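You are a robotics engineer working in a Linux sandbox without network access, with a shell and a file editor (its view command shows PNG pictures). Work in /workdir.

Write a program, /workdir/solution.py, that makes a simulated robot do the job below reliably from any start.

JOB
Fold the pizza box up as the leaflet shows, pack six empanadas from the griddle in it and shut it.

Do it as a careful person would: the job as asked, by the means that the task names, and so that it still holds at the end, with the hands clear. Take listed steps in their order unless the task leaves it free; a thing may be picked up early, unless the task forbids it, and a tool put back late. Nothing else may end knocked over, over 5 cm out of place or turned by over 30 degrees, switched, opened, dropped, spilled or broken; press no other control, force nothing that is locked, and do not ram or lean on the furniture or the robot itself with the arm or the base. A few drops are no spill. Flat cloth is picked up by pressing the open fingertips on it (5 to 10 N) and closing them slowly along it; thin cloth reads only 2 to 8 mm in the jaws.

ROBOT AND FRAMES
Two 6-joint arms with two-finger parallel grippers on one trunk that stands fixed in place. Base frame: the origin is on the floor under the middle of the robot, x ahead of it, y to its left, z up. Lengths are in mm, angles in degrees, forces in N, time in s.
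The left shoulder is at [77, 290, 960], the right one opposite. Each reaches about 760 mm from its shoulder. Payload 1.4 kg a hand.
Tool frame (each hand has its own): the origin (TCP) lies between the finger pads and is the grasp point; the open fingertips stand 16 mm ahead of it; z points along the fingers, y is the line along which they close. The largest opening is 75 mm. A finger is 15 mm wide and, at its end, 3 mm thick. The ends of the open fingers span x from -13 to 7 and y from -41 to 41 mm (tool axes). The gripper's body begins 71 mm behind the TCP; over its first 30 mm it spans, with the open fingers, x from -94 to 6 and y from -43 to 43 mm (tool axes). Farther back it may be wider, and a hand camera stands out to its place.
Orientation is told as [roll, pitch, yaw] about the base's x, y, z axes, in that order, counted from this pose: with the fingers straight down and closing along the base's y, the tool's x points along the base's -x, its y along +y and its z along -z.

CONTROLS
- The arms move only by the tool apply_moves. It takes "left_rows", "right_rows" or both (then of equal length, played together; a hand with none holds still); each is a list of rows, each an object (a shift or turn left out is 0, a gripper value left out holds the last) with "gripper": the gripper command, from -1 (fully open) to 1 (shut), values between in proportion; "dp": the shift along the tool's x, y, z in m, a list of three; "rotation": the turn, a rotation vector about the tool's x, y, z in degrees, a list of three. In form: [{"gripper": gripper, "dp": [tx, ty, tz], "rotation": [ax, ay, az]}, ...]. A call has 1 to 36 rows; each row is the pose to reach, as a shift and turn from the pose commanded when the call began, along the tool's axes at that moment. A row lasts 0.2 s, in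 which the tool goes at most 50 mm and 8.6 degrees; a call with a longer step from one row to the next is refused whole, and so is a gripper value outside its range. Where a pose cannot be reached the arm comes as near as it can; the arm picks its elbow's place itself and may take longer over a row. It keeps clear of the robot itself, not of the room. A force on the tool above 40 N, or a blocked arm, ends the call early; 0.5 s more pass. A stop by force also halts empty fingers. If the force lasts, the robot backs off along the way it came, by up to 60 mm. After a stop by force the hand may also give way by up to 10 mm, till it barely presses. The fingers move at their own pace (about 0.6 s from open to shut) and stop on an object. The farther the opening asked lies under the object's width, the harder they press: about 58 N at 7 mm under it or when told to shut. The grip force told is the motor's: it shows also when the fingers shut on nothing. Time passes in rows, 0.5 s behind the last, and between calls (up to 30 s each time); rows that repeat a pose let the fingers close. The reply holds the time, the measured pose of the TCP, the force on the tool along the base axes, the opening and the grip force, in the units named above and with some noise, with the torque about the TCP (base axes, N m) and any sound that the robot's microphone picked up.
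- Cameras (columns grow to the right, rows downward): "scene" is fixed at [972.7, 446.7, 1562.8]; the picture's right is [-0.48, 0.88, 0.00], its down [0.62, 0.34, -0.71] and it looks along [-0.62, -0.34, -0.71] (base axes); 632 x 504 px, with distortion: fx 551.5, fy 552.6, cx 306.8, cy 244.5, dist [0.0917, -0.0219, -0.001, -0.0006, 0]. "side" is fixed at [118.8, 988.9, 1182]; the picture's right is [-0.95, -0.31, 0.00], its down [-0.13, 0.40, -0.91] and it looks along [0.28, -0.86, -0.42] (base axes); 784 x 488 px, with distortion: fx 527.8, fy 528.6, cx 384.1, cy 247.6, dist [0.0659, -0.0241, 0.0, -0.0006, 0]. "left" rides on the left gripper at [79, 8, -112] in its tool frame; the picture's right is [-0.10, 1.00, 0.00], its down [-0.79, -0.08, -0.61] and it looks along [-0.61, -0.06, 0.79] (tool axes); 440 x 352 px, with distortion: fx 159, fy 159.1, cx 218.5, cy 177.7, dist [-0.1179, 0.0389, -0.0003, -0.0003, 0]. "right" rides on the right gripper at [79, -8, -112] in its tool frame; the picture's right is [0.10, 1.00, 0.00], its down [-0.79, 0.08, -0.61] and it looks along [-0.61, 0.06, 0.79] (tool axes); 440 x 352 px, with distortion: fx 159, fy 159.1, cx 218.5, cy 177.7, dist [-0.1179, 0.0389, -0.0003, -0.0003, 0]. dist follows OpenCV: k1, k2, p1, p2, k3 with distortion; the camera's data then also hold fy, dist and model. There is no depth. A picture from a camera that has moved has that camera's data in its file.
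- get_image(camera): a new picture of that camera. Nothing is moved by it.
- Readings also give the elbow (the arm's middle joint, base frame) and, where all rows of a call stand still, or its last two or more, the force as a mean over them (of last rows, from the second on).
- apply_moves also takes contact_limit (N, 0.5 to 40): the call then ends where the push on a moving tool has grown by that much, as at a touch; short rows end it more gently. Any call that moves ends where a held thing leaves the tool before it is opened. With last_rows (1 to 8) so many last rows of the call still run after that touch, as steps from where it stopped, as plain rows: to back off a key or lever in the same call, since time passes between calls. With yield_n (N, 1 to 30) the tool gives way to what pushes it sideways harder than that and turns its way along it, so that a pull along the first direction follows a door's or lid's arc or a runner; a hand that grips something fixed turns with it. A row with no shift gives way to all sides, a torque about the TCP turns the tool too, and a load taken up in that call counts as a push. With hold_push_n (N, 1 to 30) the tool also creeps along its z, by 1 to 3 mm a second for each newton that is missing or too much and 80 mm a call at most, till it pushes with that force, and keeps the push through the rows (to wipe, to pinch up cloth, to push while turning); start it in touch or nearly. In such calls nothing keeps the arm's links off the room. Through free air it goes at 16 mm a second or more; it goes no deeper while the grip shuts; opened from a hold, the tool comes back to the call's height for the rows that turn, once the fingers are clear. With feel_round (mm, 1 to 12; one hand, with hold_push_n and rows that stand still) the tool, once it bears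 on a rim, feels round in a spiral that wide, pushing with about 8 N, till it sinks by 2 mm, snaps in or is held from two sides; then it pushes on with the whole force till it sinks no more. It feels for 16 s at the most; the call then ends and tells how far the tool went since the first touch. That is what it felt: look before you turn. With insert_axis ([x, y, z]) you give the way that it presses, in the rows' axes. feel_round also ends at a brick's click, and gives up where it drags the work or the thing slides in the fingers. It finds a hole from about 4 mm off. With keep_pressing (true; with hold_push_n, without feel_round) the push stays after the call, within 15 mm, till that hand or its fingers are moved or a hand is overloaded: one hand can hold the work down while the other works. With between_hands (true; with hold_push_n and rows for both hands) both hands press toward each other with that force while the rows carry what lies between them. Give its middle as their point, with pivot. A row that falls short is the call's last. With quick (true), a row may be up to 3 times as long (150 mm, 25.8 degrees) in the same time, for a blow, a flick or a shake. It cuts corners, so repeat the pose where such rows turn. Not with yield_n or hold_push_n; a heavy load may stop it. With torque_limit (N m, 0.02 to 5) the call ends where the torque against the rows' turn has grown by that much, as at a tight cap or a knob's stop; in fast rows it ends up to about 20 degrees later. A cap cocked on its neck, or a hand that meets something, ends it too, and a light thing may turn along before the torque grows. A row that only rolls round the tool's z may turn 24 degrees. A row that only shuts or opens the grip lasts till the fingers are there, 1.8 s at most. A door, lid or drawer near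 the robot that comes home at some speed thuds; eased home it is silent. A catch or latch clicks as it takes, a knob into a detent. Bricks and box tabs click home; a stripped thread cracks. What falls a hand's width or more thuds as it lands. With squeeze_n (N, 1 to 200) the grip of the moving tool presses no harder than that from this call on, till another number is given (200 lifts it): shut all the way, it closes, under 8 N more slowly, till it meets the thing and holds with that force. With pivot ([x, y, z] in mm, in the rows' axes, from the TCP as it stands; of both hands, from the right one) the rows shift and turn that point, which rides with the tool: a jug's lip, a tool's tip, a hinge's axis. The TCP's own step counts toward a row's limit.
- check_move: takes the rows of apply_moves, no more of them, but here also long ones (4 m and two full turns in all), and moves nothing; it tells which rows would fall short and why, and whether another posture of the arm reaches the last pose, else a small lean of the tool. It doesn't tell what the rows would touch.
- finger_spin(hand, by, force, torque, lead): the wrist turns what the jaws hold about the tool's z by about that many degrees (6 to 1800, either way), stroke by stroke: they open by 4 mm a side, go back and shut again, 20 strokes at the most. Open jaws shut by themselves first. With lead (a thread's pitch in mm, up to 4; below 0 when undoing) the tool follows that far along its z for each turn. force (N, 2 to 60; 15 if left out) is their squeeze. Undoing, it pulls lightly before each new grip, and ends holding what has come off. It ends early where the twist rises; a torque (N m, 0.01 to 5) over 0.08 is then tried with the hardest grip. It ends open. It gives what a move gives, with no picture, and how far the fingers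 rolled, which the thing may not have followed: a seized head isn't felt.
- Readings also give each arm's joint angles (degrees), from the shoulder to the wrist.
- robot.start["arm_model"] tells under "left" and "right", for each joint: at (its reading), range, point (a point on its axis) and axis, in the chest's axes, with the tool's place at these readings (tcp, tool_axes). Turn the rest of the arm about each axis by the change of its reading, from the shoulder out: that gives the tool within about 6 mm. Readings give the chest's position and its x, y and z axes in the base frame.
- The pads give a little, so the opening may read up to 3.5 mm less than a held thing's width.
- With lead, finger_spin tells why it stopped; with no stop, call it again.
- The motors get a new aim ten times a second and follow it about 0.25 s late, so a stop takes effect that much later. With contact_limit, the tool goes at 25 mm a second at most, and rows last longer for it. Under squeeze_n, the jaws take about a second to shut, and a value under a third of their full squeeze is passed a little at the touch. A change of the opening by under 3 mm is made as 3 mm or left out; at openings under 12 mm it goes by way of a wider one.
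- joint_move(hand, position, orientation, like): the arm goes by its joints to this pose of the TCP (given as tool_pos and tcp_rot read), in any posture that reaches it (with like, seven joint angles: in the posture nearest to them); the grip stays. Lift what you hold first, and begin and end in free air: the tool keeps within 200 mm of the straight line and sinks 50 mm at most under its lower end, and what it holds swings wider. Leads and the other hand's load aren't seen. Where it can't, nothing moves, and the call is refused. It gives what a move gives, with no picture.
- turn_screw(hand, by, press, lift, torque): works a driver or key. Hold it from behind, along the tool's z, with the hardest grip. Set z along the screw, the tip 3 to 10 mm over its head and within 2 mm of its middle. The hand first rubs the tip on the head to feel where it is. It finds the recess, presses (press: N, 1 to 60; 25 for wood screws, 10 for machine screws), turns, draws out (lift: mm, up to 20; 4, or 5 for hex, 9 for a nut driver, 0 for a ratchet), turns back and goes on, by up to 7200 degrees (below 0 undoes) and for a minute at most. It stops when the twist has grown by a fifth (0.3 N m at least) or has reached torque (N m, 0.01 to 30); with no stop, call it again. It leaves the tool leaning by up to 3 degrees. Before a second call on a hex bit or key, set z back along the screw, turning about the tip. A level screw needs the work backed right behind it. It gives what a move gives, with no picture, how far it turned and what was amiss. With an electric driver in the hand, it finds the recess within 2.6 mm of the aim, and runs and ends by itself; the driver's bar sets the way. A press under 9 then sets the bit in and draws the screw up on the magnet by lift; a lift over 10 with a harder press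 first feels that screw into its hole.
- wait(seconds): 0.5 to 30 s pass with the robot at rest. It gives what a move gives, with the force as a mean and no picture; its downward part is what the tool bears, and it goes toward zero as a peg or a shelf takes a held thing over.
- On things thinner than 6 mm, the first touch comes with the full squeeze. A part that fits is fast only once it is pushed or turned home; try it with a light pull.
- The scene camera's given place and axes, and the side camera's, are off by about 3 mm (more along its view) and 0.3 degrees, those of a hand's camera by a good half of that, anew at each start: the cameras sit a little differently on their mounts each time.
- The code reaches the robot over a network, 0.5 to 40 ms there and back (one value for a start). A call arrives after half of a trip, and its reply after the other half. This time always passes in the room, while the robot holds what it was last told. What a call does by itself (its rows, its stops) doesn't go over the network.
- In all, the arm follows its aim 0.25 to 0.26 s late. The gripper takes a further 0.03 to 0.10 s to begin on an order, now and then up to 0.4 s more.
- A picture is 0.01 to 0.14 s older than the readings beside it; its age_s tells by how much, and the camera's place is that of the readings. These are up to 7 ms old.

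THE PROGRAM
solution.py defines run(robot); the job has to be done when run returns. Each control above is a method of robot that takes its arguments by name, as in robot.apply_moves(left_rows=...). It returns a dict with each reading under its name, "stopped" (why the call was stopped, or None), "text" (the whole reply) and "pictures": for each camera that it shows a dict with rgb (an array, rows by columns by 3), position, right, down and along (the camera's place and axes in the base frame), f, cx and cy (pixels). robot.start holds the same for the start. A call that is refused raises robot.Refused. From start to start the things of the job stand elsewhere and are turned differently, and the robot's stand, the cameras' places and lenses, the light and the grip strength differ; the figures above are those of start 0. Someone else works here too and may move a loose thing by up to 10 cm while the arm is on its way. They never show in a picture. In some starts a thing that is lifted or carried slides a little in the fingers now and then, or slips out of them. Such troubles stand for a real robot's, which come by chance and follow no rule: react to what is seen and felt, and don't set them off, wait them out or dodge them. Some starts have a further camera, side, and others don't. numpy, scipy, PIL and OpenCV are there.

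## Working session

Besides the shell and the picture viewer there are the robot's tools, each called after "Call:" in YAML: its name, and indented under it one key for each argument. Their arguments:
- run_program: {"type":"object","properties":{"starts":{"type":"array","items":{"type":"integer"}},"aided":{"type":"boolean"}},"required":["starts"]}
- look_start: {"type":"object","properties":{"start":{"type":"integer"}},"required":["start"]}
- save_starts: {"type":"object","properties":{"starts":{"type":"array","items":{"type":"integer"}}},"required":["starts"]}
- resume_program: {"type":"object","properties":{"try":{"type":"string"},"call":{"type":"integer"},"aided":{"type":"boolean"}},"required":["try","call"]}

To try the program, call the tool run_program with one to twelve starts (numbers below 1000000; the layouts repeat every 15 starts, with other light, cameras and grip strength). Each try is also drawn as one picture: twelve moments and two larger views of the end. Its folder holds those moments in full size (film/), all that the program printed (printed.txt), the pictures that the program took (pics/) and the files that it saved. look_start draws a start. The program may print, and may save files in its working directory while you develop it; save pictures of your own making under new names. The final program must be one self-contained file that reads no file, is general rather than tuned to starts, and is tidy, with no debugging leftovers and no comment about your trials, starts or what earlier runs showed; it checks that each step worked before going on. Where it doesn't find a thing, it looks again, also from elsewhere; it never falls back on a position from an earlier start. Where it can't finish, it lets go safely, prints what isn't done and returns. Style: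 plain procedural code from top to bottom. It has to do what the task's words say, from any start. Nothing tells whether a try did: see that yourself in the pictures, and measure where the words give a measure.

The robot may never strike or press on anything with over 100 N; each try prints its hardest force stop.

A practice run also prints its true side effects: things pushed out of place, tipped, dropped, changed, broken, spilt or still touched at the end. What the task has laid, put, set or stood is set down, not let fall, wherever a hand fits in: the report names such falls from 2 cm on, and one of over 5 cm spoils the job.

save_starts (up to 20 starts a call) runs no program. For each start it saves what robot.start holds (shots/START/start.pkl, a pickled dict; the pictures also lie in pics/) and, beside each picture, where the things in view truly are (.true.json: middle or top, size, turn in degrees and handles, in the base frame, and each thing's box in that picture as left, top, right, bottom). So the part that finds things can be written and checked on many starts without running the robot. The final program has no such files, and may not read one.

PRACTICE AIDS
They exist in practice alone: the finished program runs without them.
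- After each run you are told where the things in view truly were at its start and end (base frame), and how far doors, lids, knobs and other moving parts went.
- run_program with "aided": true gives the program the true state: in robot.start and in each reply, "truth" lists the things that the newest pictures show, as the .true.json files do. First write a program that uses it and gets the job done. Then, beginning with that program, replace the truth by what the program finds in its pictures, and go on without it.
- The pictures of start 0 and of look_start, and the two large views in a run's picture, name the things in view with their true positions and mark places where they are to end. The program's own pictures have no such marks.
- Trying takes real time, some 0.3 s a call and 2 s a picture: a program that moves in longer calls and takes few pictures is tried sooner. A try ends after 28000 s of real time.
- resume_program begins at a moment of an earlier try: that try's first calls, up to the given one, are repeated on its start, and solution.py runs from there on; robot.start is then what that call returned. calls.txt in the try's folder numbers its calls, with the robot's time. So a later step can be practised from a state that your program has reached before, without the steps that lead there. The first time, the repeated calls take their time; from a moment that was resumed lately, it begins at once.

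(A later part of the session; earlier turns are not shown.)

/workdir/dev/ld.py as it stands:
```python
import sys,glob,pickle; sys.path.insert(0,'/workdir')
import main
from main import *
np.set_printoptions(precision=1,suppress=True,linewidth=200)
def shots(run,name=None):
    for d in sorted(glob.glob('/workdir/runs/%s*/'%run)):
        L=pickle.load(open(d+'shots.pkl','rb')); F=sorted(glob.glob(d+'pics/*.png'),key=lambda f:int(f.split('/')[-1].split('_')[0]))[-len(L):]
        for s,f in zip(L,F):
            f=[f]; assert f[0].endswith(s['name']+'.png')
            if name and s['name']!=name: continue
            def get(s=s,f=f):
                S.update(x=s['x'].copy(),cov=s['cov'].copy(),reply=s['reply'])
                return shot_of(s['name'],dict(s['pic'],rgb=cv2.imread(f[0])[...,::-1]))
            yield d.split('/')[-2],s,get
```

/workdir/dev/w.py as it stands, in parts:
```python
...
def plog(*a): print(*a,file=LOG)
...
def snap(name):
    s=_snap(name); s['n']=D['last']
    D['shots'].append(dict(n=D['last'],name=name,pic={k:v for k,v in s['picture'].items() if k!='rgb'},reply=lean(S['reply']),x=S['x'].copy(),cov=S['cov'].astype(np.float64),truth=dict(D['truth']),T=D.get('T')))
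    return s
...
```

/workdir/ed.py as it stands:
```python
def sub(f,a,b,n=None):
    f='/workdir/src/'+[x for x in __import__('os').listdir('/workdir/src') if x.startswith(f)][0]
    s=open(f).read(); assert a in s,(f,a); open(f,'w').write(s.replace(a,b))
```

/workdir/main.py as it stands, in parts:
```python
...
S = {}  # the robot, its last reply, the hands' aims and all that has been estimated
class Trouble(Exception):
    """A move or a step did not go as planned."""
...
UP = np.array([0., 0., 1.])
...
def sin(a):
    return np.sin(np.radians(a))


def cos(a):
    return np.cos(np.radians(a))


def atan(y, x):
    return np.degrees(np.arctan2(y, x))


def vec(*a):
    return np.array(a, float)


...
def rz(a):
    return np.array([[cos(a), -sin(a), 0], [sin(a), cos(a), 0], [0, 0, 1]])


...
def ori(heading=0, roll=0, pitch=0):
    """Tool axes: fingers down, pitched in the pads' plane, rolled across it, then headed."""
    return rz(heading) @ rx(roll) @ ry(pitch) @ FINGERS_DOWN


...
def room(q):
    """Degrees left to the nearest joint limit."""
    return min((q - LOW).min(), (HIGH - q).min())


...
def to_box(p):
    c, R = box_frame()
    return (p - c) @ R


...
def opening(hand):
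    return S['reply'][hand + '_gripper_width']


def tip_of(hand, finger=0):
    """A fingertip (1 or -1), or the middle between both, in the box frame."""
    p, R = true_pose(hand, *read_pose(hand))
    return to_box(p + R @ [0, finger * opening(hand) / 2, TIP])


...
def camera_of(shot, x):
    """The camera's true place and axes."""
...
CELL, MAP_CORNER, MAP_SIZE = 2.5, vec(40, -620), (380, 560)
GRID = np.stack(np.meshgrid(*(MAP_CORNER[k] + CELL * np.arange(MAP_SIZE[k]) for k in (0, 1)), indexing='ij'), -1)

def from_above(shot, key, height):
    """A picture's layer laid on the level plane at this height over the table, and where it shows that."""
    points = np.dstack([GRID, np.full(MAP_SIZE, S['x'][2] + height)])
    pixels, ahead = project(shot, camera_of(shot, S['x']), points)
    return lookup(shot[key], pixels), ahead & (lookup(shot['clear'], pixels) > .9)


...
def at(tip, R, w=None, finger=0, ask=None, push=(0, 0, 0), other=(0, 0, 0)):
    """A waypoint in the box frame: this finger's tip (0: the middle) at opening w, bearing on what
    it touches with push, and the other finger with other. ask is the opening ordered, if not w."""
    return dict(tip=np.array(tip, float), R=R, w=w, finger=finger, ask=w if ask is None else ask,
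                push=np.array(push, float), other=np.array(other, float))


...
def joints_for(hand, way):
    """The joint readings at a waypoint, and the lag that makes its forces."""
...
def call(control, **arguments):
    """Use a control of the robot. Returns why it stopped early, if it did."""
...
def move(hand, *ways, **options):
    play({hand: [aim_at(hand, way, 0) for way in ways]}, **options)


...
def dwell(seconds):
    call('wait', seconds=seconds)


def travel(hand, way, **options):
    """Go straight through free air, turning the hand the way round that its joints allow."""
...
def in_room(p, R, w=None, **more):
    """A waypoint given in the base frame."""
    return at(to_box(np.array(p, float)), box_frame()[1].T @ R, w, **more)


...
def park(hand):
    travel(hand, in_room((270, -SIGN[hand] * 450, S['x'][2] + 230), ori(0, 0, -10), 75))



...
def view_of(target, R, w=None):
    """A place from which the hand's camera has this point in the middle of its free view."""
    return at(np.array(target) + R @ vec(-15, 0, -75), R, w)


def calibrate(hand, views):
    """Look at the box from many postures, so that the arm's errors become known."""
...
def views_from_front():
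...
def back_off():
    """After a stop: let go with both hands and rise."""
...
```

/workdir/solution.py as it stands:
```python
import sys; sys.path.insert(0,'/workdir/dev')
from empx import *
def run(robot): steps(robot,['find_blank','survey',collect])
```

View /workdir/pics/e.png

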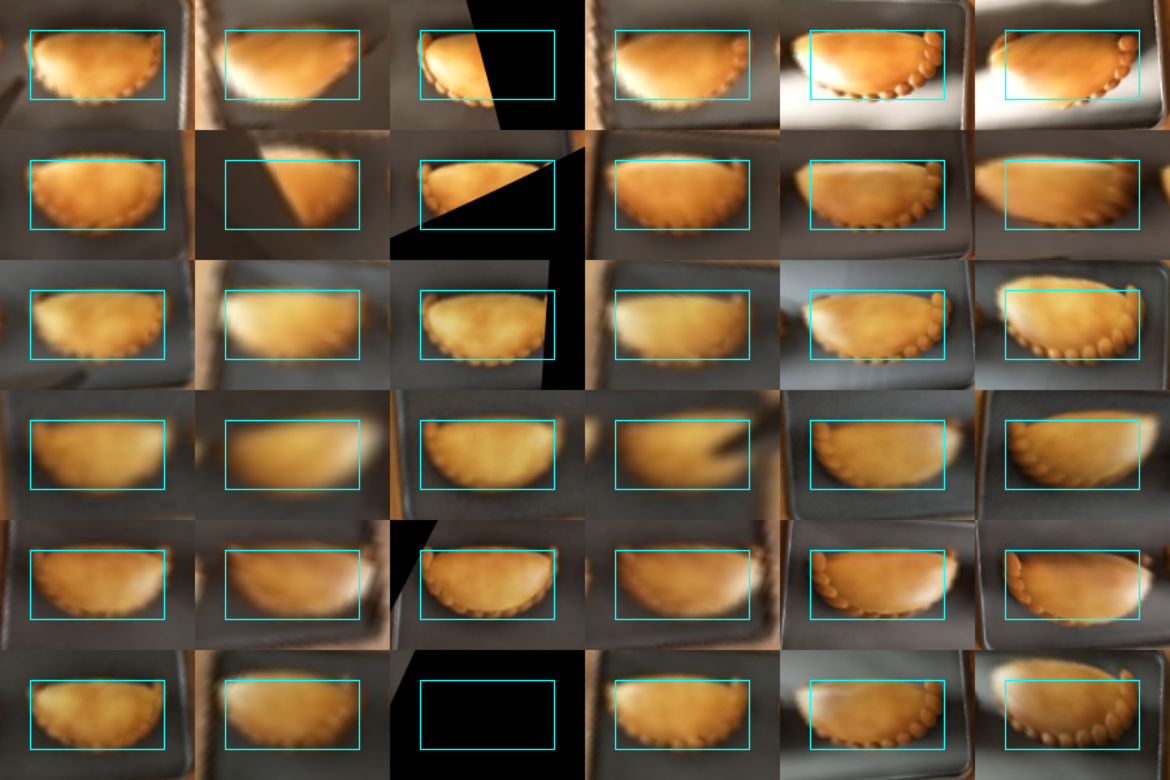

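```bash
cd /workdir; python3 - <<'E'
from ed import sub
sub('b_sight','''def from_above(shot, key, height):
    """A picture's layer laid on the level plane at this height over the table, and where it shows that."""
    points = np.dstack([GRID, np.full(MAP_SIZE, S['x'][2] + height)])''','''def from_above(shot, key, height, grid=GRID):
    """A picture's layer laid on the level plane at this height over the table, and where it shows that."""
    points = np.dstack([grid, np.full(grid.shape[:2], S['x'][2] + height)])''')
E
git init -q . 2>/dev/null; cat > src/h_pack.py <<'E'


# ---------------------------------------------------------------- finding the empanadas

EMPANADA = np.array(  # its hull: the crimped rim and the dome, the straight side toward -y
    [(41.5 * cos(t), -15 + 37 * sin(t), z) for t in range(-9, 190, 9) for z in (6, 11)] +
    [(38 * cos(t) * cos(s), -4 + 17.5 * sin(t) * cos(s), 13 + 18 * sin(s)) for t in range(0, 360, 15) for s in (0, 25, 50, 75)])


def edge_directions(layers, half):
    """At each cell the cosine and sine of twice the edge's direction, fading where the edge is weaker than half."""
    gx, gy = (cv2.Sobel(layers, cv2.CV_32F, k, 1 - k) / 8 for k in (0, 1))
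    xx, xy, yy = (np.atleast_3d(a * b).sum(2) for a, b in ((gx, gx), (gx, gy), (gy, gy)))
    return (xx - yy) / (xx + yy + half ** 2), 2 * xy / (xx + yy + half ** 2)


def spot_empanadas(shot, centre, reach, cell=2.):
    """Match an empanada's outline all over this square. Returns score, x, y and heading of each match."""
    line, n = np.arange(-reach - 66, reach + 66.1, cell), int(60 / cell)
    grid = np.stack(np.meshgrid(line, line, indexing='ij'), -1) + centre[:2]
    rgb, shown = from_above(shot, 'rgb', 12, grid)
    rgb = cv2.GaussianBlur(rgb, None, 1.2 / cell)
    shown = cv2.erode(shown.astype(np.float32), np.ones((5, 5)))
    gold = shown * np.clip((rgb[..., 0] - rgb[..., 2] - 30) / 30, 0, 1)
    fields = [field * shown for field in edge_directions(np.dstack([rgb[..., 0], rgb[..., 0] - rgb[..., 2]]), 3 * cell)]
    eye = camera_of(shot, S['x'])[0]
    slant = (centre[:2] - eye[:2]) / (eye[2] - S['x'][2] - 20)
    headings, scores = np.arange(0, 360, 6), []
    for heading in headings:
        points = EMPANADA @ rz(heading).T
        hull = cv2.convexHull(np.rint(((points[:, :2] + slant * (points[:, 2:] - 12)) / cell + n) * 16).astype(np.int32))
        inside = cv2.fillConvexPoly(np.zeros((2 * n + 1,) * 2, np.uint8), hull[:, 0, ::-1].copy(), 255, cv2.LINE_AA, 4)
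        inside = cv2.GaussianBlur(inside.astype(np.float32), None, 1 / cell)
        kernels = edge_directions(inside, 90)
        match = sum(cv2.filter2D(field, -1, kernel) for field, kernel in zip(fields, kernels)) / np.hypot(*kernels).sum()
        scores.append(match * cv2.filter2D(gold, -1, inside / inside.sum()) ** 2)
    scores, found = np.array(scores), []
    best = scores.max(0) * (abs(grid - centre[:2]).max(-1) <= reach)
    while best.max() > .25:
        i, j = np.unravel_index(best.argmax(), best.shape)
        near = scores[:, i - 1:i + 2, j - 1:j + 2]
        weight = np.maximum(0, near - .92 * near.max()) * (cos(headings - headings[near[:, 1, 1].argmax()]) > .8)[:, None, None]
        x, y = np.tensordot(weight.sum(0), grid[i - 1:i + 2, j - 1:j + 2], 2) / weight.sum()
        heading = atan(weight.sum((1, 2)) @ sin(headings), weight.sum((1, 2)) @ cos(headings))
        found.append(vec(best[i, j], x, y, heading))
        best[np.linalg.norm((grid - (x, y)) @ rz(heading)[:2, :2] / (62, 36), axis=-1) < 1] = 0
    return found
E
./build; cat > dev/t5.py <<'E'
from ld import *
import time
run=sys.argv[1]; by={}
for d,s,get in shots(run,'right'): by.setdefault(d,[]).append((s,get))
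for d,L in by.items():
    for s,get in L[int(sys.argv[2]):]:
        sh=get(); off=s['x'][:2]-s['truth']['box'][:2]; es=[t for t in s['T'] if t['name']=='empanada']
        p,R=sh['tool']; tip=p+16*R[:,2]; t0=time.time()
        F=spot_empanadas(sh,tip[:2],15,1.25) if tip[2]<830 else spot_empanadas(sh,tip[:2]+[30,0],200); out=[]
        for f in F:
            t=min(es,key=lambda t:np.hypot(*(t['centre'][:2]+off-f[1:3]))); e=(f[1:3]-t['centre'][:2]-off)@rz(t['yaw'])[:2,:2]
            out.append('%.2f'%f[0]+('(%.0f,%.0f,%.0f)'%(*e,(f[3]-t['yaw']+180)%360-180) if np.hypot(*e)<15 else 'X[%.0f,%.0f]'%tuple(f[1:3])))
        print(d[4:],s['n'],'%.1fs'%(time.time()-t0),*out)
E
cd dev; python3 t5.py 102 -3
```

```text
start16 47 4.0s 0.66(-1,1,-1) 0.48X[278,-5] 0.45(-1,1,0) 0.44X[278,-355] 0.40X[228,-49] 0.39X[230,-239] 0.39X[318,-336] 0.38X[278,-291] 0.37X[277,-71] 0.35X[278,-159] 0.34X[278,-223] 0.33X[350,-215] 0.32X[230,-341] 0.30X[335,-116] 0.29X[330,-399] 0.27X[377,-167]
start16 49 3.8s 0.77(-3,2,2) 0.77(-3,3,0) 0.76(-1,3,-1) 0.73(-3,3,-1) 0.45X[525,-149] 0.42X[467,-168] 0.41X[415,-175] 0.40X[585,-116] 0.36X[515,-395] 0.33X[616,-353]
start16 52 2.3s 0.49(-6,0,-1)
start22 45 4.0s 0.73(-0,1,-4) 0.50X[272,-377] 0.45X[350,-45] 0.44X[398,-23] 0.44X[272,-259] 0.41X[413,-390] 0.40X[272,-197] 0.39X[370,-303] 0.38X[320,-195] 0.36X[273,-63] 0.36X[226,-15] 0.34X[332,-387] 0.33X[296,-147] 0.31X[273,3] 0.30X[224,-265] 0.28X[342,-243] 0.27X[324,-303]
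start22 47 3.7s 0.80(-2,0,-2) 0.77(-3,0,-0) 0.76(-2,-1,-3) 0.60(-3,2,-1) 0.54(-1,-1,-4) 0.49X[405,-21] 0.46X[489,-396] 0.42X[548,-377] 0.39X[598,-377] 0.38X[452,-12] 0.36X[512,-82] 0.34X[555,-177] 0.31X[530,5] 0.30X[580,-10] 0.27X[586,-244] 0.26X[667,-384]
start22 50 2.1s 0.69(-6,1,0)
start24 49 3.9s 0.51X[268,-115] 0.42X[268,-299] 0.42X[345,-141] 0.40X[269,-390] 0.38X[268,-233] 0.38X[404,-343] 0.36X[222,-39] 0.32X[219,-241] 0.32X[337,-225] 0.31X[355,-343] 0.27X[319,-355] 0.26X[315,-293] 0.26X[312,-116] 0.26X[219,-303]
start24 51 3.9s 0.75(-1,3,-1) 0.72(-1,4,-1) 0.63(-2,2,-1) 0.39X[513,-115] 0.39(-1,2,0) 0.37X[528,-71] 0.35X[526,-333] 0.34(1,4,-0) 0.33X[444,-347] 0.33X[561,11] 0.31X[607,-122] 0.30X[610,-338] 0.27X[576,-48] 0.26(1,4,-1)
start24 54 2.2s 0.49(-3,2,-2)
start25 49 3.8s 0.43X[278,-308] 0.42X[279,-394] 0.41X[278,-244] 0.37X[276,-28] 0.35X[277,-112] 0.34X[230,-2] 0.33X[415,-394] 0.32X[277,-180] 0.31X[366,-225] 0.31X[230,-63] 0.30X[354,-92] 0.28X[376,-323]
start25 51 3.1s 0.86(5,-2,-4) 0.83(6,-1,-4) 0.81(5,-0,-1) 0.79(5,-1,-2) 0.40X[449,-395] 0.35X[553,-369] 0.35X[415,-94] 0.33X[540,-50] 0.32X[434,-161] 0.30X[519,-154] 0.29X[595,2] 0.29X[603,-150] 0.29X[467,-97] 0.29X[655,-371] 0.28X[491,-372] 0.25X[599,-75]
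start25 54 1.7s 0.72(6,-0,-2)
start29 49 2.9s 0.47X[275,-383] 0.44X[274,-264] 0.41X[275,-8] 0.40X[274,-201] 0.36X[392,-43] 0.35X[325,-25] 0.34X[275,-97] 0.32X[375,-94] 0.32X[441,-385] 0.31X[322,-383] 0.31X[228,-20] 0.29X[364,-324] 0.29X[345,-177] 0.28X[366,-263] 0.27X[392,-383] 0.26X[320,-258]
start29 51 3.1s 0.82(3,-2,1) 0.78(2,-2,-1) 0.74(1,-1,1) 0.56(2,-1,-2) 0.45(2,-3,-0) 0.39X[445,-384] 0.38X[427,-36] 0.36X[451,-292] 0.34X[492,-302] 0.34X[523,-71] 0.33X[601,-384] 0.32X[504,-17] 0.31X[529,-300] 0.31X[586,-92] 0.30X[583,-14] 0.28X[497,-393] 0.25X[561,-339]
start29 54 1.8s 0.71(5,-1,-2)
start35 51 2.8s 0.74(-0,-1,-2) 0.70(-1,0,-1) 0.44X[281,-76] 0.42X[312,-268] 0.39X[258,-29] 0.37X[350,-291] 0.35X[346,-373] 0.34X[425,-393] 0.32X[228,-212] 0.31X[271,-254] 0.29X[251,-143] 0.29X[227,-274] 0.28X[269,-314] 0.27X[253,-393] 0.26X[392,-308]
start35 53 2.8s 0.77(-4,-0,-1) 0.72(-3,-0,-2) 0.68(-4,1,-1) 0.53X[423,-74] 0.43(-4,-0,-1) 0.42X[507,-373] 0.37X[576,-134] 0.36X[608,-245] 0.34X[467,-344] 0.34X[532,-122] 0.34X[575,-316] 0.32X[591,-393] 0.31X[667,-393] 0.29X[501,-50] 0.29X[608,-57] 0.28X[436,-315]
start35 56 1.8s 0.51(-6,-0,-0)
```

```bash
cd /workdir; python3 - <<'E'
from ed import sub
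sub('h_pack','''    [(38 * cos(t) * cos(s), -4 + 17.5 * sin(t) * cos(s), 13 + 18 * sin(s)) for t in range(0, 360, 15) for s in (0, 25, 50, 75)])''',
'''    [(a * cos(t), -4 + b * sin(t), z) for a, b, z in ((41, 17.5, 14), (37, 15, 23), (26, 9, 30)) for t in range(0, 360, 15)])''')
sub('h_pack','''        match = sum(cv2.filter2D(field, -1, kernel) for field, kernel in zip(fields, kernels)) / np.hypot(*kernels).sum()
        scores.append(match * cv2.filter2D(gold, -1, inside / inside.sum()) ** 2)''','''        along, across = np.moveaxis(offsets @ rz(heading)[:2, :2], -1, 0)
        score = cv2.filter2D(gold, -1, inside / inside.sum()) ** 2
        for part in (across < -10, (across >= -10) & (along < -14), (across >= -10) & (along > 14)):
            match = sum(cv2.filter2D(field, -1, kernel * part) for field, kernel in zip(fields, kernels))
            score *= np.cbrt(np.maximum(0, match / np.hypot(*kernels)[part].sum()))
        scores.append(score)''')
sub('h_pack',"    headings, scores = np.arange(0, 360, 6), []","    offsets = cell * np.stack(np.mgrid[-n:n + 1, -n:n + 1], -1)\n    headings, scores = np.arange(0, 360, 8), []")
sub('h_pack',"cell=2.)","cell=2.5)")
E
./build; cd dev; sed -i 's/tip\[:2\],15,1.25/tip[:2],15,1.5/' t5.py; python3 t5.py 102 -3
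```

```text
start16 47 3.9s 0.56(-1,1,-2) 0.29X[225,-55] 0.29X[227,-248] 0.28(3,0,-10) 0.27X[362,-203] 0.26X[330,-116]
start16 49 3.5s 0.69(-2,2,-0) 0.66(-1,2,-2) 0.65(-2,2,-1) 0.64(-1,2,0) 0.41X[457,-171] 0.39X[512,-154] 0.39X[416,-173] 0.33X[587,-116]
start16 52 2.3s 0.39(-8,-0,-1)
start22 45 3.6s 0.67(-0,1,-4) 0.42X[419,-394] 0.41X[396,-23] 0.35X[354,-16] 0.32X[270,-381] 0.30X[323,-384] 0.28X[371,-308]
start22 47 3.8s 0.76(-3,0,1) 0.74(-2,0,-1) 0.68(-2,-0,-2) 0.55(-4,1,1) 0.49(0,-1,-7) 0.43X[547,-378] 0.41X[410,-16] 0.37X[593,-379] 0.28X[494,-393]
start22 50 2.6s 0.52(-5,-0,0)
start24 49 4.6s 0.37X[345,-139] 0.33X[273,-117] 0.31X[222,-38] 0.27X[359,-328]
start24 51 4.0s 0.66(-0,3,-0) 0.65(-0,3,-1) 0.47(-2,1,-1) 0.38X[512,-105] 0.26(-2,1,6) 0.25X[505,-342]
start24 54 2.4s 0.40(-3,2,2)
start25 49 3.7s 0.30X[281,-32] 0.26X[375,-85]
start25 51 3.8s 0.79(4,-3,-3) 0.72(4,-0,-1) 0.71(5,-2,-2) 0.69(4,-1,0) 0.27X[416,-84] 0.27X[453,-387] 0.26X[456,-89] 0.25X[453,-146]
start25 54 2.7s 0.53(5,-1,0)
start29 49 3.7s 0.36X[376,-67] 0.31X[280,-386] 0.28X[326,-389] 0.28X[409,-37] 0.27X[442,-391] 0.27X[367,-263] 0.27X[330,-29]
start29 51 3.8s 0.71(2,-2,3) 0.67(2,-2,-1) 0.60(2,-2,-1) 0.44(1,-2,-3) 0.34X[467,-47] 0.30X[446,-390] 0.30X[598,-386] 0.29X[418,-35] 0.28(-2,-3,5) 0.27X[441,-280] 0.26X[505,-56]
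start29 54 2.4s 0.51(3,-1,-2)
start35 51 3.8s 0.69(0,-1,-2) 0.62(-1,0,-1) 0.37X[283,-74] 0.35X[306,-262] 0.29X[346,-380]
start35 53 4.0s 0.71(-3,-1,-0) 0.65(-4,0,0) 0.64(-2,-1,-2) 0.42X[503,-376] 0.35X[431,-75] 0.32X[489,-89] 0.29X[559,-131] 0.29X[464,-338] 0.27X[574,-380]
start35 56 2.5s 0.36(-6,-1,-1)
```

```bash
cd /workdir; python3 - <<'E'
import glob,re,numpy as np
for f in sorted(glob.glob('runs/09[6-9]*/log.txt')+glob.glob('runs/10*/log.txt')):
    last=None; out=[]
    for l in open(f):
        m=re.search(r'box=\((-?\d+),(-?\d+),\d+,(-?\d+)',l)
        if m:
            b=np.array([int(x) for x in m.groups()])
            if last is not None and (l.startswith(('.','>>')) or 'look' in l) and np.hypot(*(b-last)[:2])>12: out.append((l.split()[:2],(b-last).tolist()))
            last=b
    if out: print(f,out)
E
grep -h "side effects" runs/*/printed.txt 2>/dev/null | head -3; ls runs | wc -l; ls runs | sed 's/.*start//' | sort -n | uniq -c | tr '\n' ' '
```

```text
130
      4 0       4 1       2 2       1 3       3 5     100 6       1 7       1 8       3 10       1 12       4 13       1 16       1 22       1 24       1 25       1 29       1 35 
```

```bash
cd /workdir; python3 - <<'E'
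s=open('src/h_pack.py').read()
a=s.index('def edge_directions')
s=s[:a]+'''def slopes(layer, half):
    """At each cell the direction in which the layer rises, fading where it rises by less than half."""
    gx, gy = (cv2.Sobel(layer, cv2.CV_32F, k, 1 - k) / 8 for k in (0, 1))
    return np.array([gx, gy]) / np.sqrt(gx * gx + gy * gy + half ** 2)


def spot_empanadas(shot, centre, reach, cell=2.5):
    """Match an empanada's golden outline all over this square. Returns score, x, y and heading of each match."""
    line, n = np.arange(-reach - 66, reach + 66.1, cell), int(60 / cell)
    grid = np.stack(np.meshgrid(line, line, indexing='ij'), -1) + centre[:2]
    rgb, shown = from_above(shot, 'rgb', 12, grid)
    shown = cv2.erode(shown.astype(np.float32), np.ones((5, 5)))
    gold = cv2.GaussianBlur(rgb[..., 0] - rgb[..., 2], None, 1.2 / cell)
    fields, gold = shown * slopes(gold, 4 * cell), shown * np.clip((gold - 30) / 30, 0, 1)
    eye = camera_of(shot, S['x'])[0]
    slant = (centre[:2] - eye[:2]) / (eye[2] - S['x'][2] - 20)
    headings, scores = np.arange(0, 360, 6), []
    for heading in headings:
        points = EMPANADA @ rz(heading).T
        hull = cv2.convexHull(np.rint(((points[:, :2] + slant * (points[:, 2:] - 12)) / cell + n) * 16).astype(np.int32))
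        inside = cv2.fillConvexPoly(np.zeros((2 * n + 1,) * 2, np.uint8), hull[:, 0, ::-1].copy(), 255, cv2.LINE_AA, 4)
        inside = cv2.GaussianBlur(inside.astype(np.float32), None, 1 / cell)
        kernels = slopes(inside, 90)
        match = sum(cv2.filter2D(field, -1, kernel) for field, kernel in zip(fields, kernels)) / np.hypot(*kernels).sum()
        scores.append(match * cv2.filter2D(gold, -1, inside / inside.sum()))
    scores, found = np.array(scores), []
    best = scores.max(0) * (abs(grid - centre[:2]).max(-1) <= reach)
    while best.max() > .25:
        i, j = np.unravel_index(best.argmax(), best.shape)
        near = scores[:, i - 1:i + 2, j - 1:j + 2]
        weight = np.maximum(0, near - .92 * near.max()) * (cos(headings - headings[near[:, 1, 1].argmax()]) > .8)[:, None, None]
        x, y = np.tensordot(weight.sum(0), grid[i - 1:i + 2, j - 1:j + 2], 2) / weight.sum()
        heading = atan(weight.sum((1, 2)) @ sin(headings), weight.sum((1, 2)) @ cos(headings))
        found.append(vec(best[i, j], x, y, heading))
        best[np.linalg.norm((grid - (x, y)) @ rz(heading)[:2, :2] / (62, 36), axis=-1) < 1] = 0
    return found
'''
open('src/h_pack.py','w').write(s)
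E
./build; cd dev;  python3 t5.py 102 -3
```

```text
start16 47 2.7s 0.64(-2,1,-1) 0.49(-3,1,0) 0.42X[277,-11] 0.40X[325,-349] 0.36X[277,-76] 0.35X[347,-402] 0.34X[277,-183] 0.33X[277,-246] 0.31X[338,-234] 0.29X[280,-402] 0.28X[324,-97] 0.27X[197,-37] 0.26X[290,-313] 0.25X[376,-166]
start16 49 2.7s 0.76(-4,2,1) 0.76(-4,3,1) 0.68(-2,4,-1) 0.68(-3,3,-1) 0.52X[524,-151] 0.48X[581,-121] 0.46X[468,-168] 0.39X[542,-383] 0.37X[427,-198] 0.36X[615,-352] 0.32(-1,3,0) 0.31X[433,-150] 0.29X[632,-33]
start16 52 1.7s 0.60(-6,0,-1)
start22 45 2.6s 0.69(0,1,-6) 0.54X[273,-378] 0.48X[410,-378] 0.42X[381,-41] 0.42X[321,-190] 0.38X[310,-398] 0.37X[270,-138] 0.36X[380,-318] 0.35X[273,-316] 0.33X[270,-200] 0.33X[271,-77] 0.32X[346,-4] 0.32X[348,-248] 0.30X[272,-5] 0.28X[445,-398] 0.28X[315,-73] 0.28X[377,-397] 0.25X[342,-363]
start22 47 2.7s 0.77(-3,0,1) 0.76(-2,1,-2) 0.73(-2,-0,-2) 0.60(-3,1,0) 0.51(-2,1,1) 0.50X[486,-395] 0.42X[449,-12] 0.41X[541,-144] 0.37X[513,-84] 0.35X[598,-375] 0.35X[590,-252] 0.32X[543,-369] 0.27X[529,6] 0.25X[663,-379]
start22 50 1.9s 0.68(-5,0,-0)
start24 49 2.8s 0.48X[279,-105] 0.38X[336,-125] 0.37X[267,-388] 0.36X[267,-140] 0.33X[266,-202] 0.33X[219,-48] 0.31X[340,-210] 0.30X[403,-343] 0.29X[265,-270]
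start24 51 2.8s 0.76(-1,3,-0) 0.74(-0,4,-1) 0.60(-1,1,-1) 0.54X[472,-115] 0.43(2,2,-2) 0.41(1,4,-0) 0.39X[552,-11] 0.38X[478,-329] 0.38X[595,-336] 0.37X[550,-119] 0.36X[528,-72] 0.36(0,4,2) 0.29X[610,-123]
start24 54 1.7s 0.58(-3,2,-1)
start25 49 2.8s 0.41X[276,-26] 0.41X[279,-401] 0.35X[277,-196] 0.34X[382,-73] 0.31X[276,-133] 0.30X[372,-295] 0.30X[277,-258] 0.26X[417,-380]
start25 51 2.6s 0.83(5,-2,-4) 0.80(5,-1,-3) 0.79(4,-0,-1) 0.77(5,-0,-2) 0.40X[442,-160] 0.40X[594,1] 0.37X[527,-369] 0.36X[540,-154] 0.36X[540,-50] 0.34X[434,-76] 0.33X[588,-364] 0.32X[598,-72] 0.30X[655,-368] 0.29X[603,-150] 0.29X[464,-373] 0.25X[496,-78]
start25 54 1.5s 0.69(5,-0,-2)
start29 49 2.5s 0.49X[274,-383] 0.43X[392,-44] 0.41X[274,-3] 0.38X[375,-92] 0.36X[273,-153] 0.34X[274,-90] 0.32X[327,-27] 0.31X[274,-321] 0.31X[331,-386] 0.30X[274,-220] 0.30X[354,-150] 0.30X[391,-385]
start29 51 2.9s 0.79(2,-2,1) 0.76(2,-2,-1) 0.72(1,-1,0) 0.55(-1,-2,1) 0.48(1,-3,-0) 0.40X[433,-35] 0.39X[554,-81] 0.38X[483,-285] 0.36X[485,-59] 0.35X[577,-315] 0.34X[497,-19] 0.32X[614,-100] 0.28X[504,-384] 0.27X[603,-384] 0.25X[424,-266]
start29 54 1.9s 0.70(4,-0,-2)
start35 51 2.8s 0.76(-0,-1,-1) 0.70(-1,0,-1) 0.48X[281,-77] 0.37X[331,-267] 0.34X[329,-393] 0.32X[424,-393] 0.32X[229,-209] 0.31X[259,-28] 0.31X[268,-393] 0.30X[384,-66] 0.30X[269,-238] 0.30X[246,-154]
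start35 53 2.8s 0.76(-3,-1,0) 0.71(-3,-0,-1) 0.70(-3,1,-1) 0.57X[423,-74] 0.46(-2,0,0) 0.42X[606,-251] 0.41X[559,-134] 0.40X[576,-314] 0.39X[486,-393] 0.38X[479,-334] 0.35X[609,-56] 0.35X[514,-29] 0.31X[502,-108] 0.30X[554,-393] 0.27X[424,-309] 0.26X[661,-393]
start35 56 1.9s 0.60(-5,-0,1)
```

```bash
cd /workdir; python3 - <<'E'
from ed import sub
sub('h_pack',"np.clip((gold - 30) / 30, 0, 1)","np.clip((gold - 40) / 45, 0, 1)")
sub('h_pack',"        scores.append(match * cv2.filter2D(gold, -1, inside / inside.sum()))",
"""        gap = cell * cv2.distanceTransform((inside < 128).astype(np.uint8), cv2.DIST_L2, 5)
        ring = (abs(gap - 7) < 2.5).astype(np.float32)
        within, around = (cv2.filter2D(gold, -1, part / part.sum()) for part in (inside, ring))
        scores.append(match * np.maximum(0, within - 1.5 * around))""")
sub('h_pack',"best.max() > .25","best.max() > .15")
E
./build; cd dev;  python3 t5.py 102 -3
```

```text
start16 47 3.6s 0.60(-3,1,0) 0.47(-3,1,0)
start16 49 3.6s 0.70(-4,2,1) 0.69(-4,3,1) 0.62(-1,3,-1) 0.54(-1,3,-1) 0.30(-1,3,-0)
start16 52 2.2s 0.53(-5,0,-2)
start22 45 3.8s 0.66(-1,0,-4)
start22 47 3.3s 0.72(-2,1,-2) 0.71(-2,0,1) 0.69(-2,-1,-2) 0.57(-3,1,0) 0.48(-2,2,1)
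start22 50 2.2s 0.64(-5,0,-0)
start24 49 3.3s
start24 51 3.8s 0.70(-1,3,-0) 0.68(-1,4,-1) 0.57(-1,2,-1) 0.41(2,2,-2) 0.38(1,4,0) 0.33(-0,3,2) 0.27X[471,-114]
start24 54 2.2s 0.49(-3,2,-1)
start25 49 3.4s
start25 51 3.6s 0.77(5,-2,-4) 0.75(5,-1,-3) 0.72(5,-1,-2) 0.72(4,-0,-1)
start25 54 2.2s 0.61(4,-0,-1)
start29 49 3.2s 0.17X[407,-39]
start29 51 3.6s 0.72(2,-2,1) 0.70(2,-2,-1) 0.67(1,-1,0) 0.52(-1,-2,2) 0.44(2,-3,-0) 0.21(2,-3,-2)
start29 54 2.5s 0.64(4,-0,-1)
start35 51 3.6s 0.70(-0,-1,-1) 0.64(-1,0,-0) 0.24X[384,-66]
start35 53 3.1s 0.70(-2,-1,0) 0.67(-3,-0,-1) 0.64(-3,1,-1) 0.44(-2,0,0) 0.32X[421,-73]
start35 56 2.0s 0.53(-5,-0,1)
```

```bash
cd /workdir; python3 - <<'E'
from ed import sub
sub('h_pack',"best.max() > .15","best.max() > .3")
s=open('src/h_pack.py').read()
s+='''

def empanadas_from(views):
    """What the right hand sees from these places, each with the middle of the square to search."""
    found = []
    for view, centre, reach in views:
        travel('right', view)
        found += spot_empanadas(snap('right'), centre, reach)
    found.sort(key=lambda e: -e[0])
    return [e for i, e in enumerate(found) if all(np.linalg.norm(e[1:3] - better[1:3]) > 30 for better in found[:i])]


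def views_over_griddle(y):
    for x, z, pitch, middle in ((350, 200, -3, 270), (470, 200, -20, 470), (560, 170, -36, 620)):
        yield in_room((x, y, S['x'][2] + z), ori(0, 0, pitch), 75), vec(middle, y), 220


def place_in_box(e):
    return to_box(vec(*e[1:3], S['x'][2]))[:2]


# ---------------------------------------------------------------- packing

SLOTS = [vec(u, v) for u in (45, -45) for v in (52, 2, -48)]
GRIP_HEIGHT, OVER_WALLS = 9, 66


def grip_for(e, most):
    """The fingertips' place in the box frame, the tool's heading and its pitch for taking this empanada."""
    P = vec(*place_in_box(e), GRIP_HEIGHT)

    def spare(heading, pitch):
        return min(room(joints_for('right', at(P + z * UP, ori(heading, 0, pitch)))[0]) for z in (0, OVER_WALLS))

    for pitch in range(-30, -most - 1, -2):
        heading = max(e[3] - S['x'][3] + vec(0, 180), key=lambda heading: spare(heading, pitch))
        if spare(heading, pitch) > 18:
            break
    return P, heading, pitch


def close_gently():
    """Close in on the empanada by steps, short of a squeeze that would dent it."""
    for width in (41, 39.8, 38.6, 37.4):
        for ask in (52, width):
            call('apply_moves', right_rows=[dict(gripper=1 - ask / 37.5)], squeeze_n=7.9)
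        dwell(.5)
        if S['reply']['right_grasp_force'] > 1.5:
            return
    raise Trouble('the jaws found no empanada')


def pack_one(e, slot):
    most = 33 if slot[0] > 0 else 44
    P, heading, pitch = grip_for(e, most)
    R = ori(heading, 0, pitch)
    travel('right', at(P + 100 * UP, R, 62), squeeze_n=7.9)
    seen = empanadas_from([(at(P + OVER_WALLS * UP, R, 62), e[1:3], 20)])
    if not seen:
        return
    P, heading, pitch = grip_for(seen[0], most)
    R, A, Q = ori(heading, 0, pitch), ori(0, 0, pitch), vec(slot[0] + 4, slot[1], GRIP_HEIGHT)
    move('right', at(P + 45 * UP, R, 62), at(P + 20 * UP, R, 62), at(P + 10 * UP, R, 62), at(P, R, 62), step=15)
    close_gently()
    move('right', at(P + 10 * UP, R), at(P + OVER_WALLS * UP, R), step=20, may_slip=False)
    travel('right', at(Q + OVER_WALLS * UP, A), may_slip=False)
    move('right', at(Q + 8 * UP, A), at(Q + 3 * UP, A), at(Q, A), step=12, may_slip=False)
    move('right', *[at(Q, A, 52)] * 3, at(Q + 100 * UP, A, 52), step=15)
'''
open('src/h_pack.py','w').write(s)
E
./build; cat > dev/empx.py <<'E'
from w import *
def truth_e(): return [t for t in D['T'] if t['name']=='empanada']
def g(w):
    call('apply_moves',right_rows=[dict(gripper=1-w/37.5)],squeeze_n=7.9); return '%.1f/%.1f'%(opening('right'),S['reply']['right_grasp_force'])
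def close2():
    k=D['k']; w0=(52,62,55)[k%3]; out=[]
    for i in range(6):
        g(w0); a=g(41); dwell(.5); b='%.1f/%.1f'%(opening('right'),S['reply']['right_grasp_force']); out.append(b+('!' if S['reply']['stopped'] else ''))
    plog('RES grips',w0,'z%.0f'%tip_of('right')[2],*out)
    if S['reply']['right_grasp_force']<1.5: _close()
_close=main.close_gently; main.close_gently=close2
def collect():
    travel('left', at((0, 260, 150), ori(), 0))
    calibrate('right', views_from_front()); park('left')
    es=sorted(empanadas_from(views_over_griddle(-200)),key=lambda e:e[1]); plog('RES seen',*['%.2f'%e[0] for e in es])
    es=sorted(sorted(es,key=lambda e:-e[0])[:6],key=lambda e:e[1])
    for D['k'],(e,slot) in enumerate(zip(es,SLOTS)):
        try:
            P,h,p=grip_for(e,33 if slot[0]>0 else 44); plog('RES pick',np.round(e[1:]),p,'room %.0f'%room(joints_for('right',at(P,ori(h,0,p)))[0]))
            if D['k']==5: slot=to_box(vec(420,max(-440,min(x[2] for x in es)-95),740))[:2]; slot=vec(slot[0],slot[1]) if p>-33 else SLOTS[5]
            main.pack_one(e,slot); main.snap('right'); wait=dwell(.5); b=D['truth']['box']
            U=[((np.array(t['centre'][:2])-b[:2])@rz(b[3])[:2,:2]-slot,t) for t in truth_e()]; d,t=min(U,key=lambda x:np.hypot(*x[0])); plog('RES put',np.round(d),round((t['yaw']-b[3]+90)%180-90),t['centre'][2])
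        except Trouble as e: plog('!!',e); back_off()
    plog('RES left',empanadas_from(views_over_griddle(-200)))
    plog('RES box',[(round(e[0],2),np.round(place_in_box(e))) for e in empanadas_from([(view_of((0,0,-30),ori(0,0,0),75),S['x'][:2],110),(at((40,0,170),ori(0,0,-8),75),S['x'][:2],110)][1:])])
E
cat > /tmp/mock.py <<'E'
E
cat > dev/dry_more.py <<'E'
def fake_e(views):
    views=list(views)
    for v,c,r in views: travel('right',v)
    if len(views)==1 and views[0][2]<50: return [vec(.7,*views[0][1],5)]
    return [vec(.7,x,y,5) for x in(450,552,654) for y in(-215,-293)]
main.empanadas_from=fake_e
E
./dry 100_start8 fold_front "park('left')" "S['x'][:4]=380,58,740,8" "es=empanadas_from(views_over_griddle(-200))" "[pack_one(e,s) for e,s in zip(es,SLOTS)]" 2>&1 | tail -14
```

```text
park('left') calls 1, 4 s, pictures 0 box [373. 208.  12.]
S['x'][:4]=380,58,740,8 calls 1, 4 s, pictures 0 box [380.  58.   8.]
es=empanadas_from(views_over_griddle(-200)) calls 4, 9 s, pictures 0 box [380.  58.   8.]
[pack_one(e,s) for e,s in zip(es,SLOTS)] calls 58, 103 s, pictures 0 box [380.  58.   8.]
0/grip_for:1361/<lambda>:1361/spare:1358/<genexpr>:1358/joints_for:556 loaded room right -61 [  1.  60.  67.  84.  92. 179.]
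6/grip_for:1361/<lambda>:1361/spare:1358/<genexpr>:1358/joints_for:556 loaded room right -61 [  1.  60.  67.  84.  92. 179.]
```

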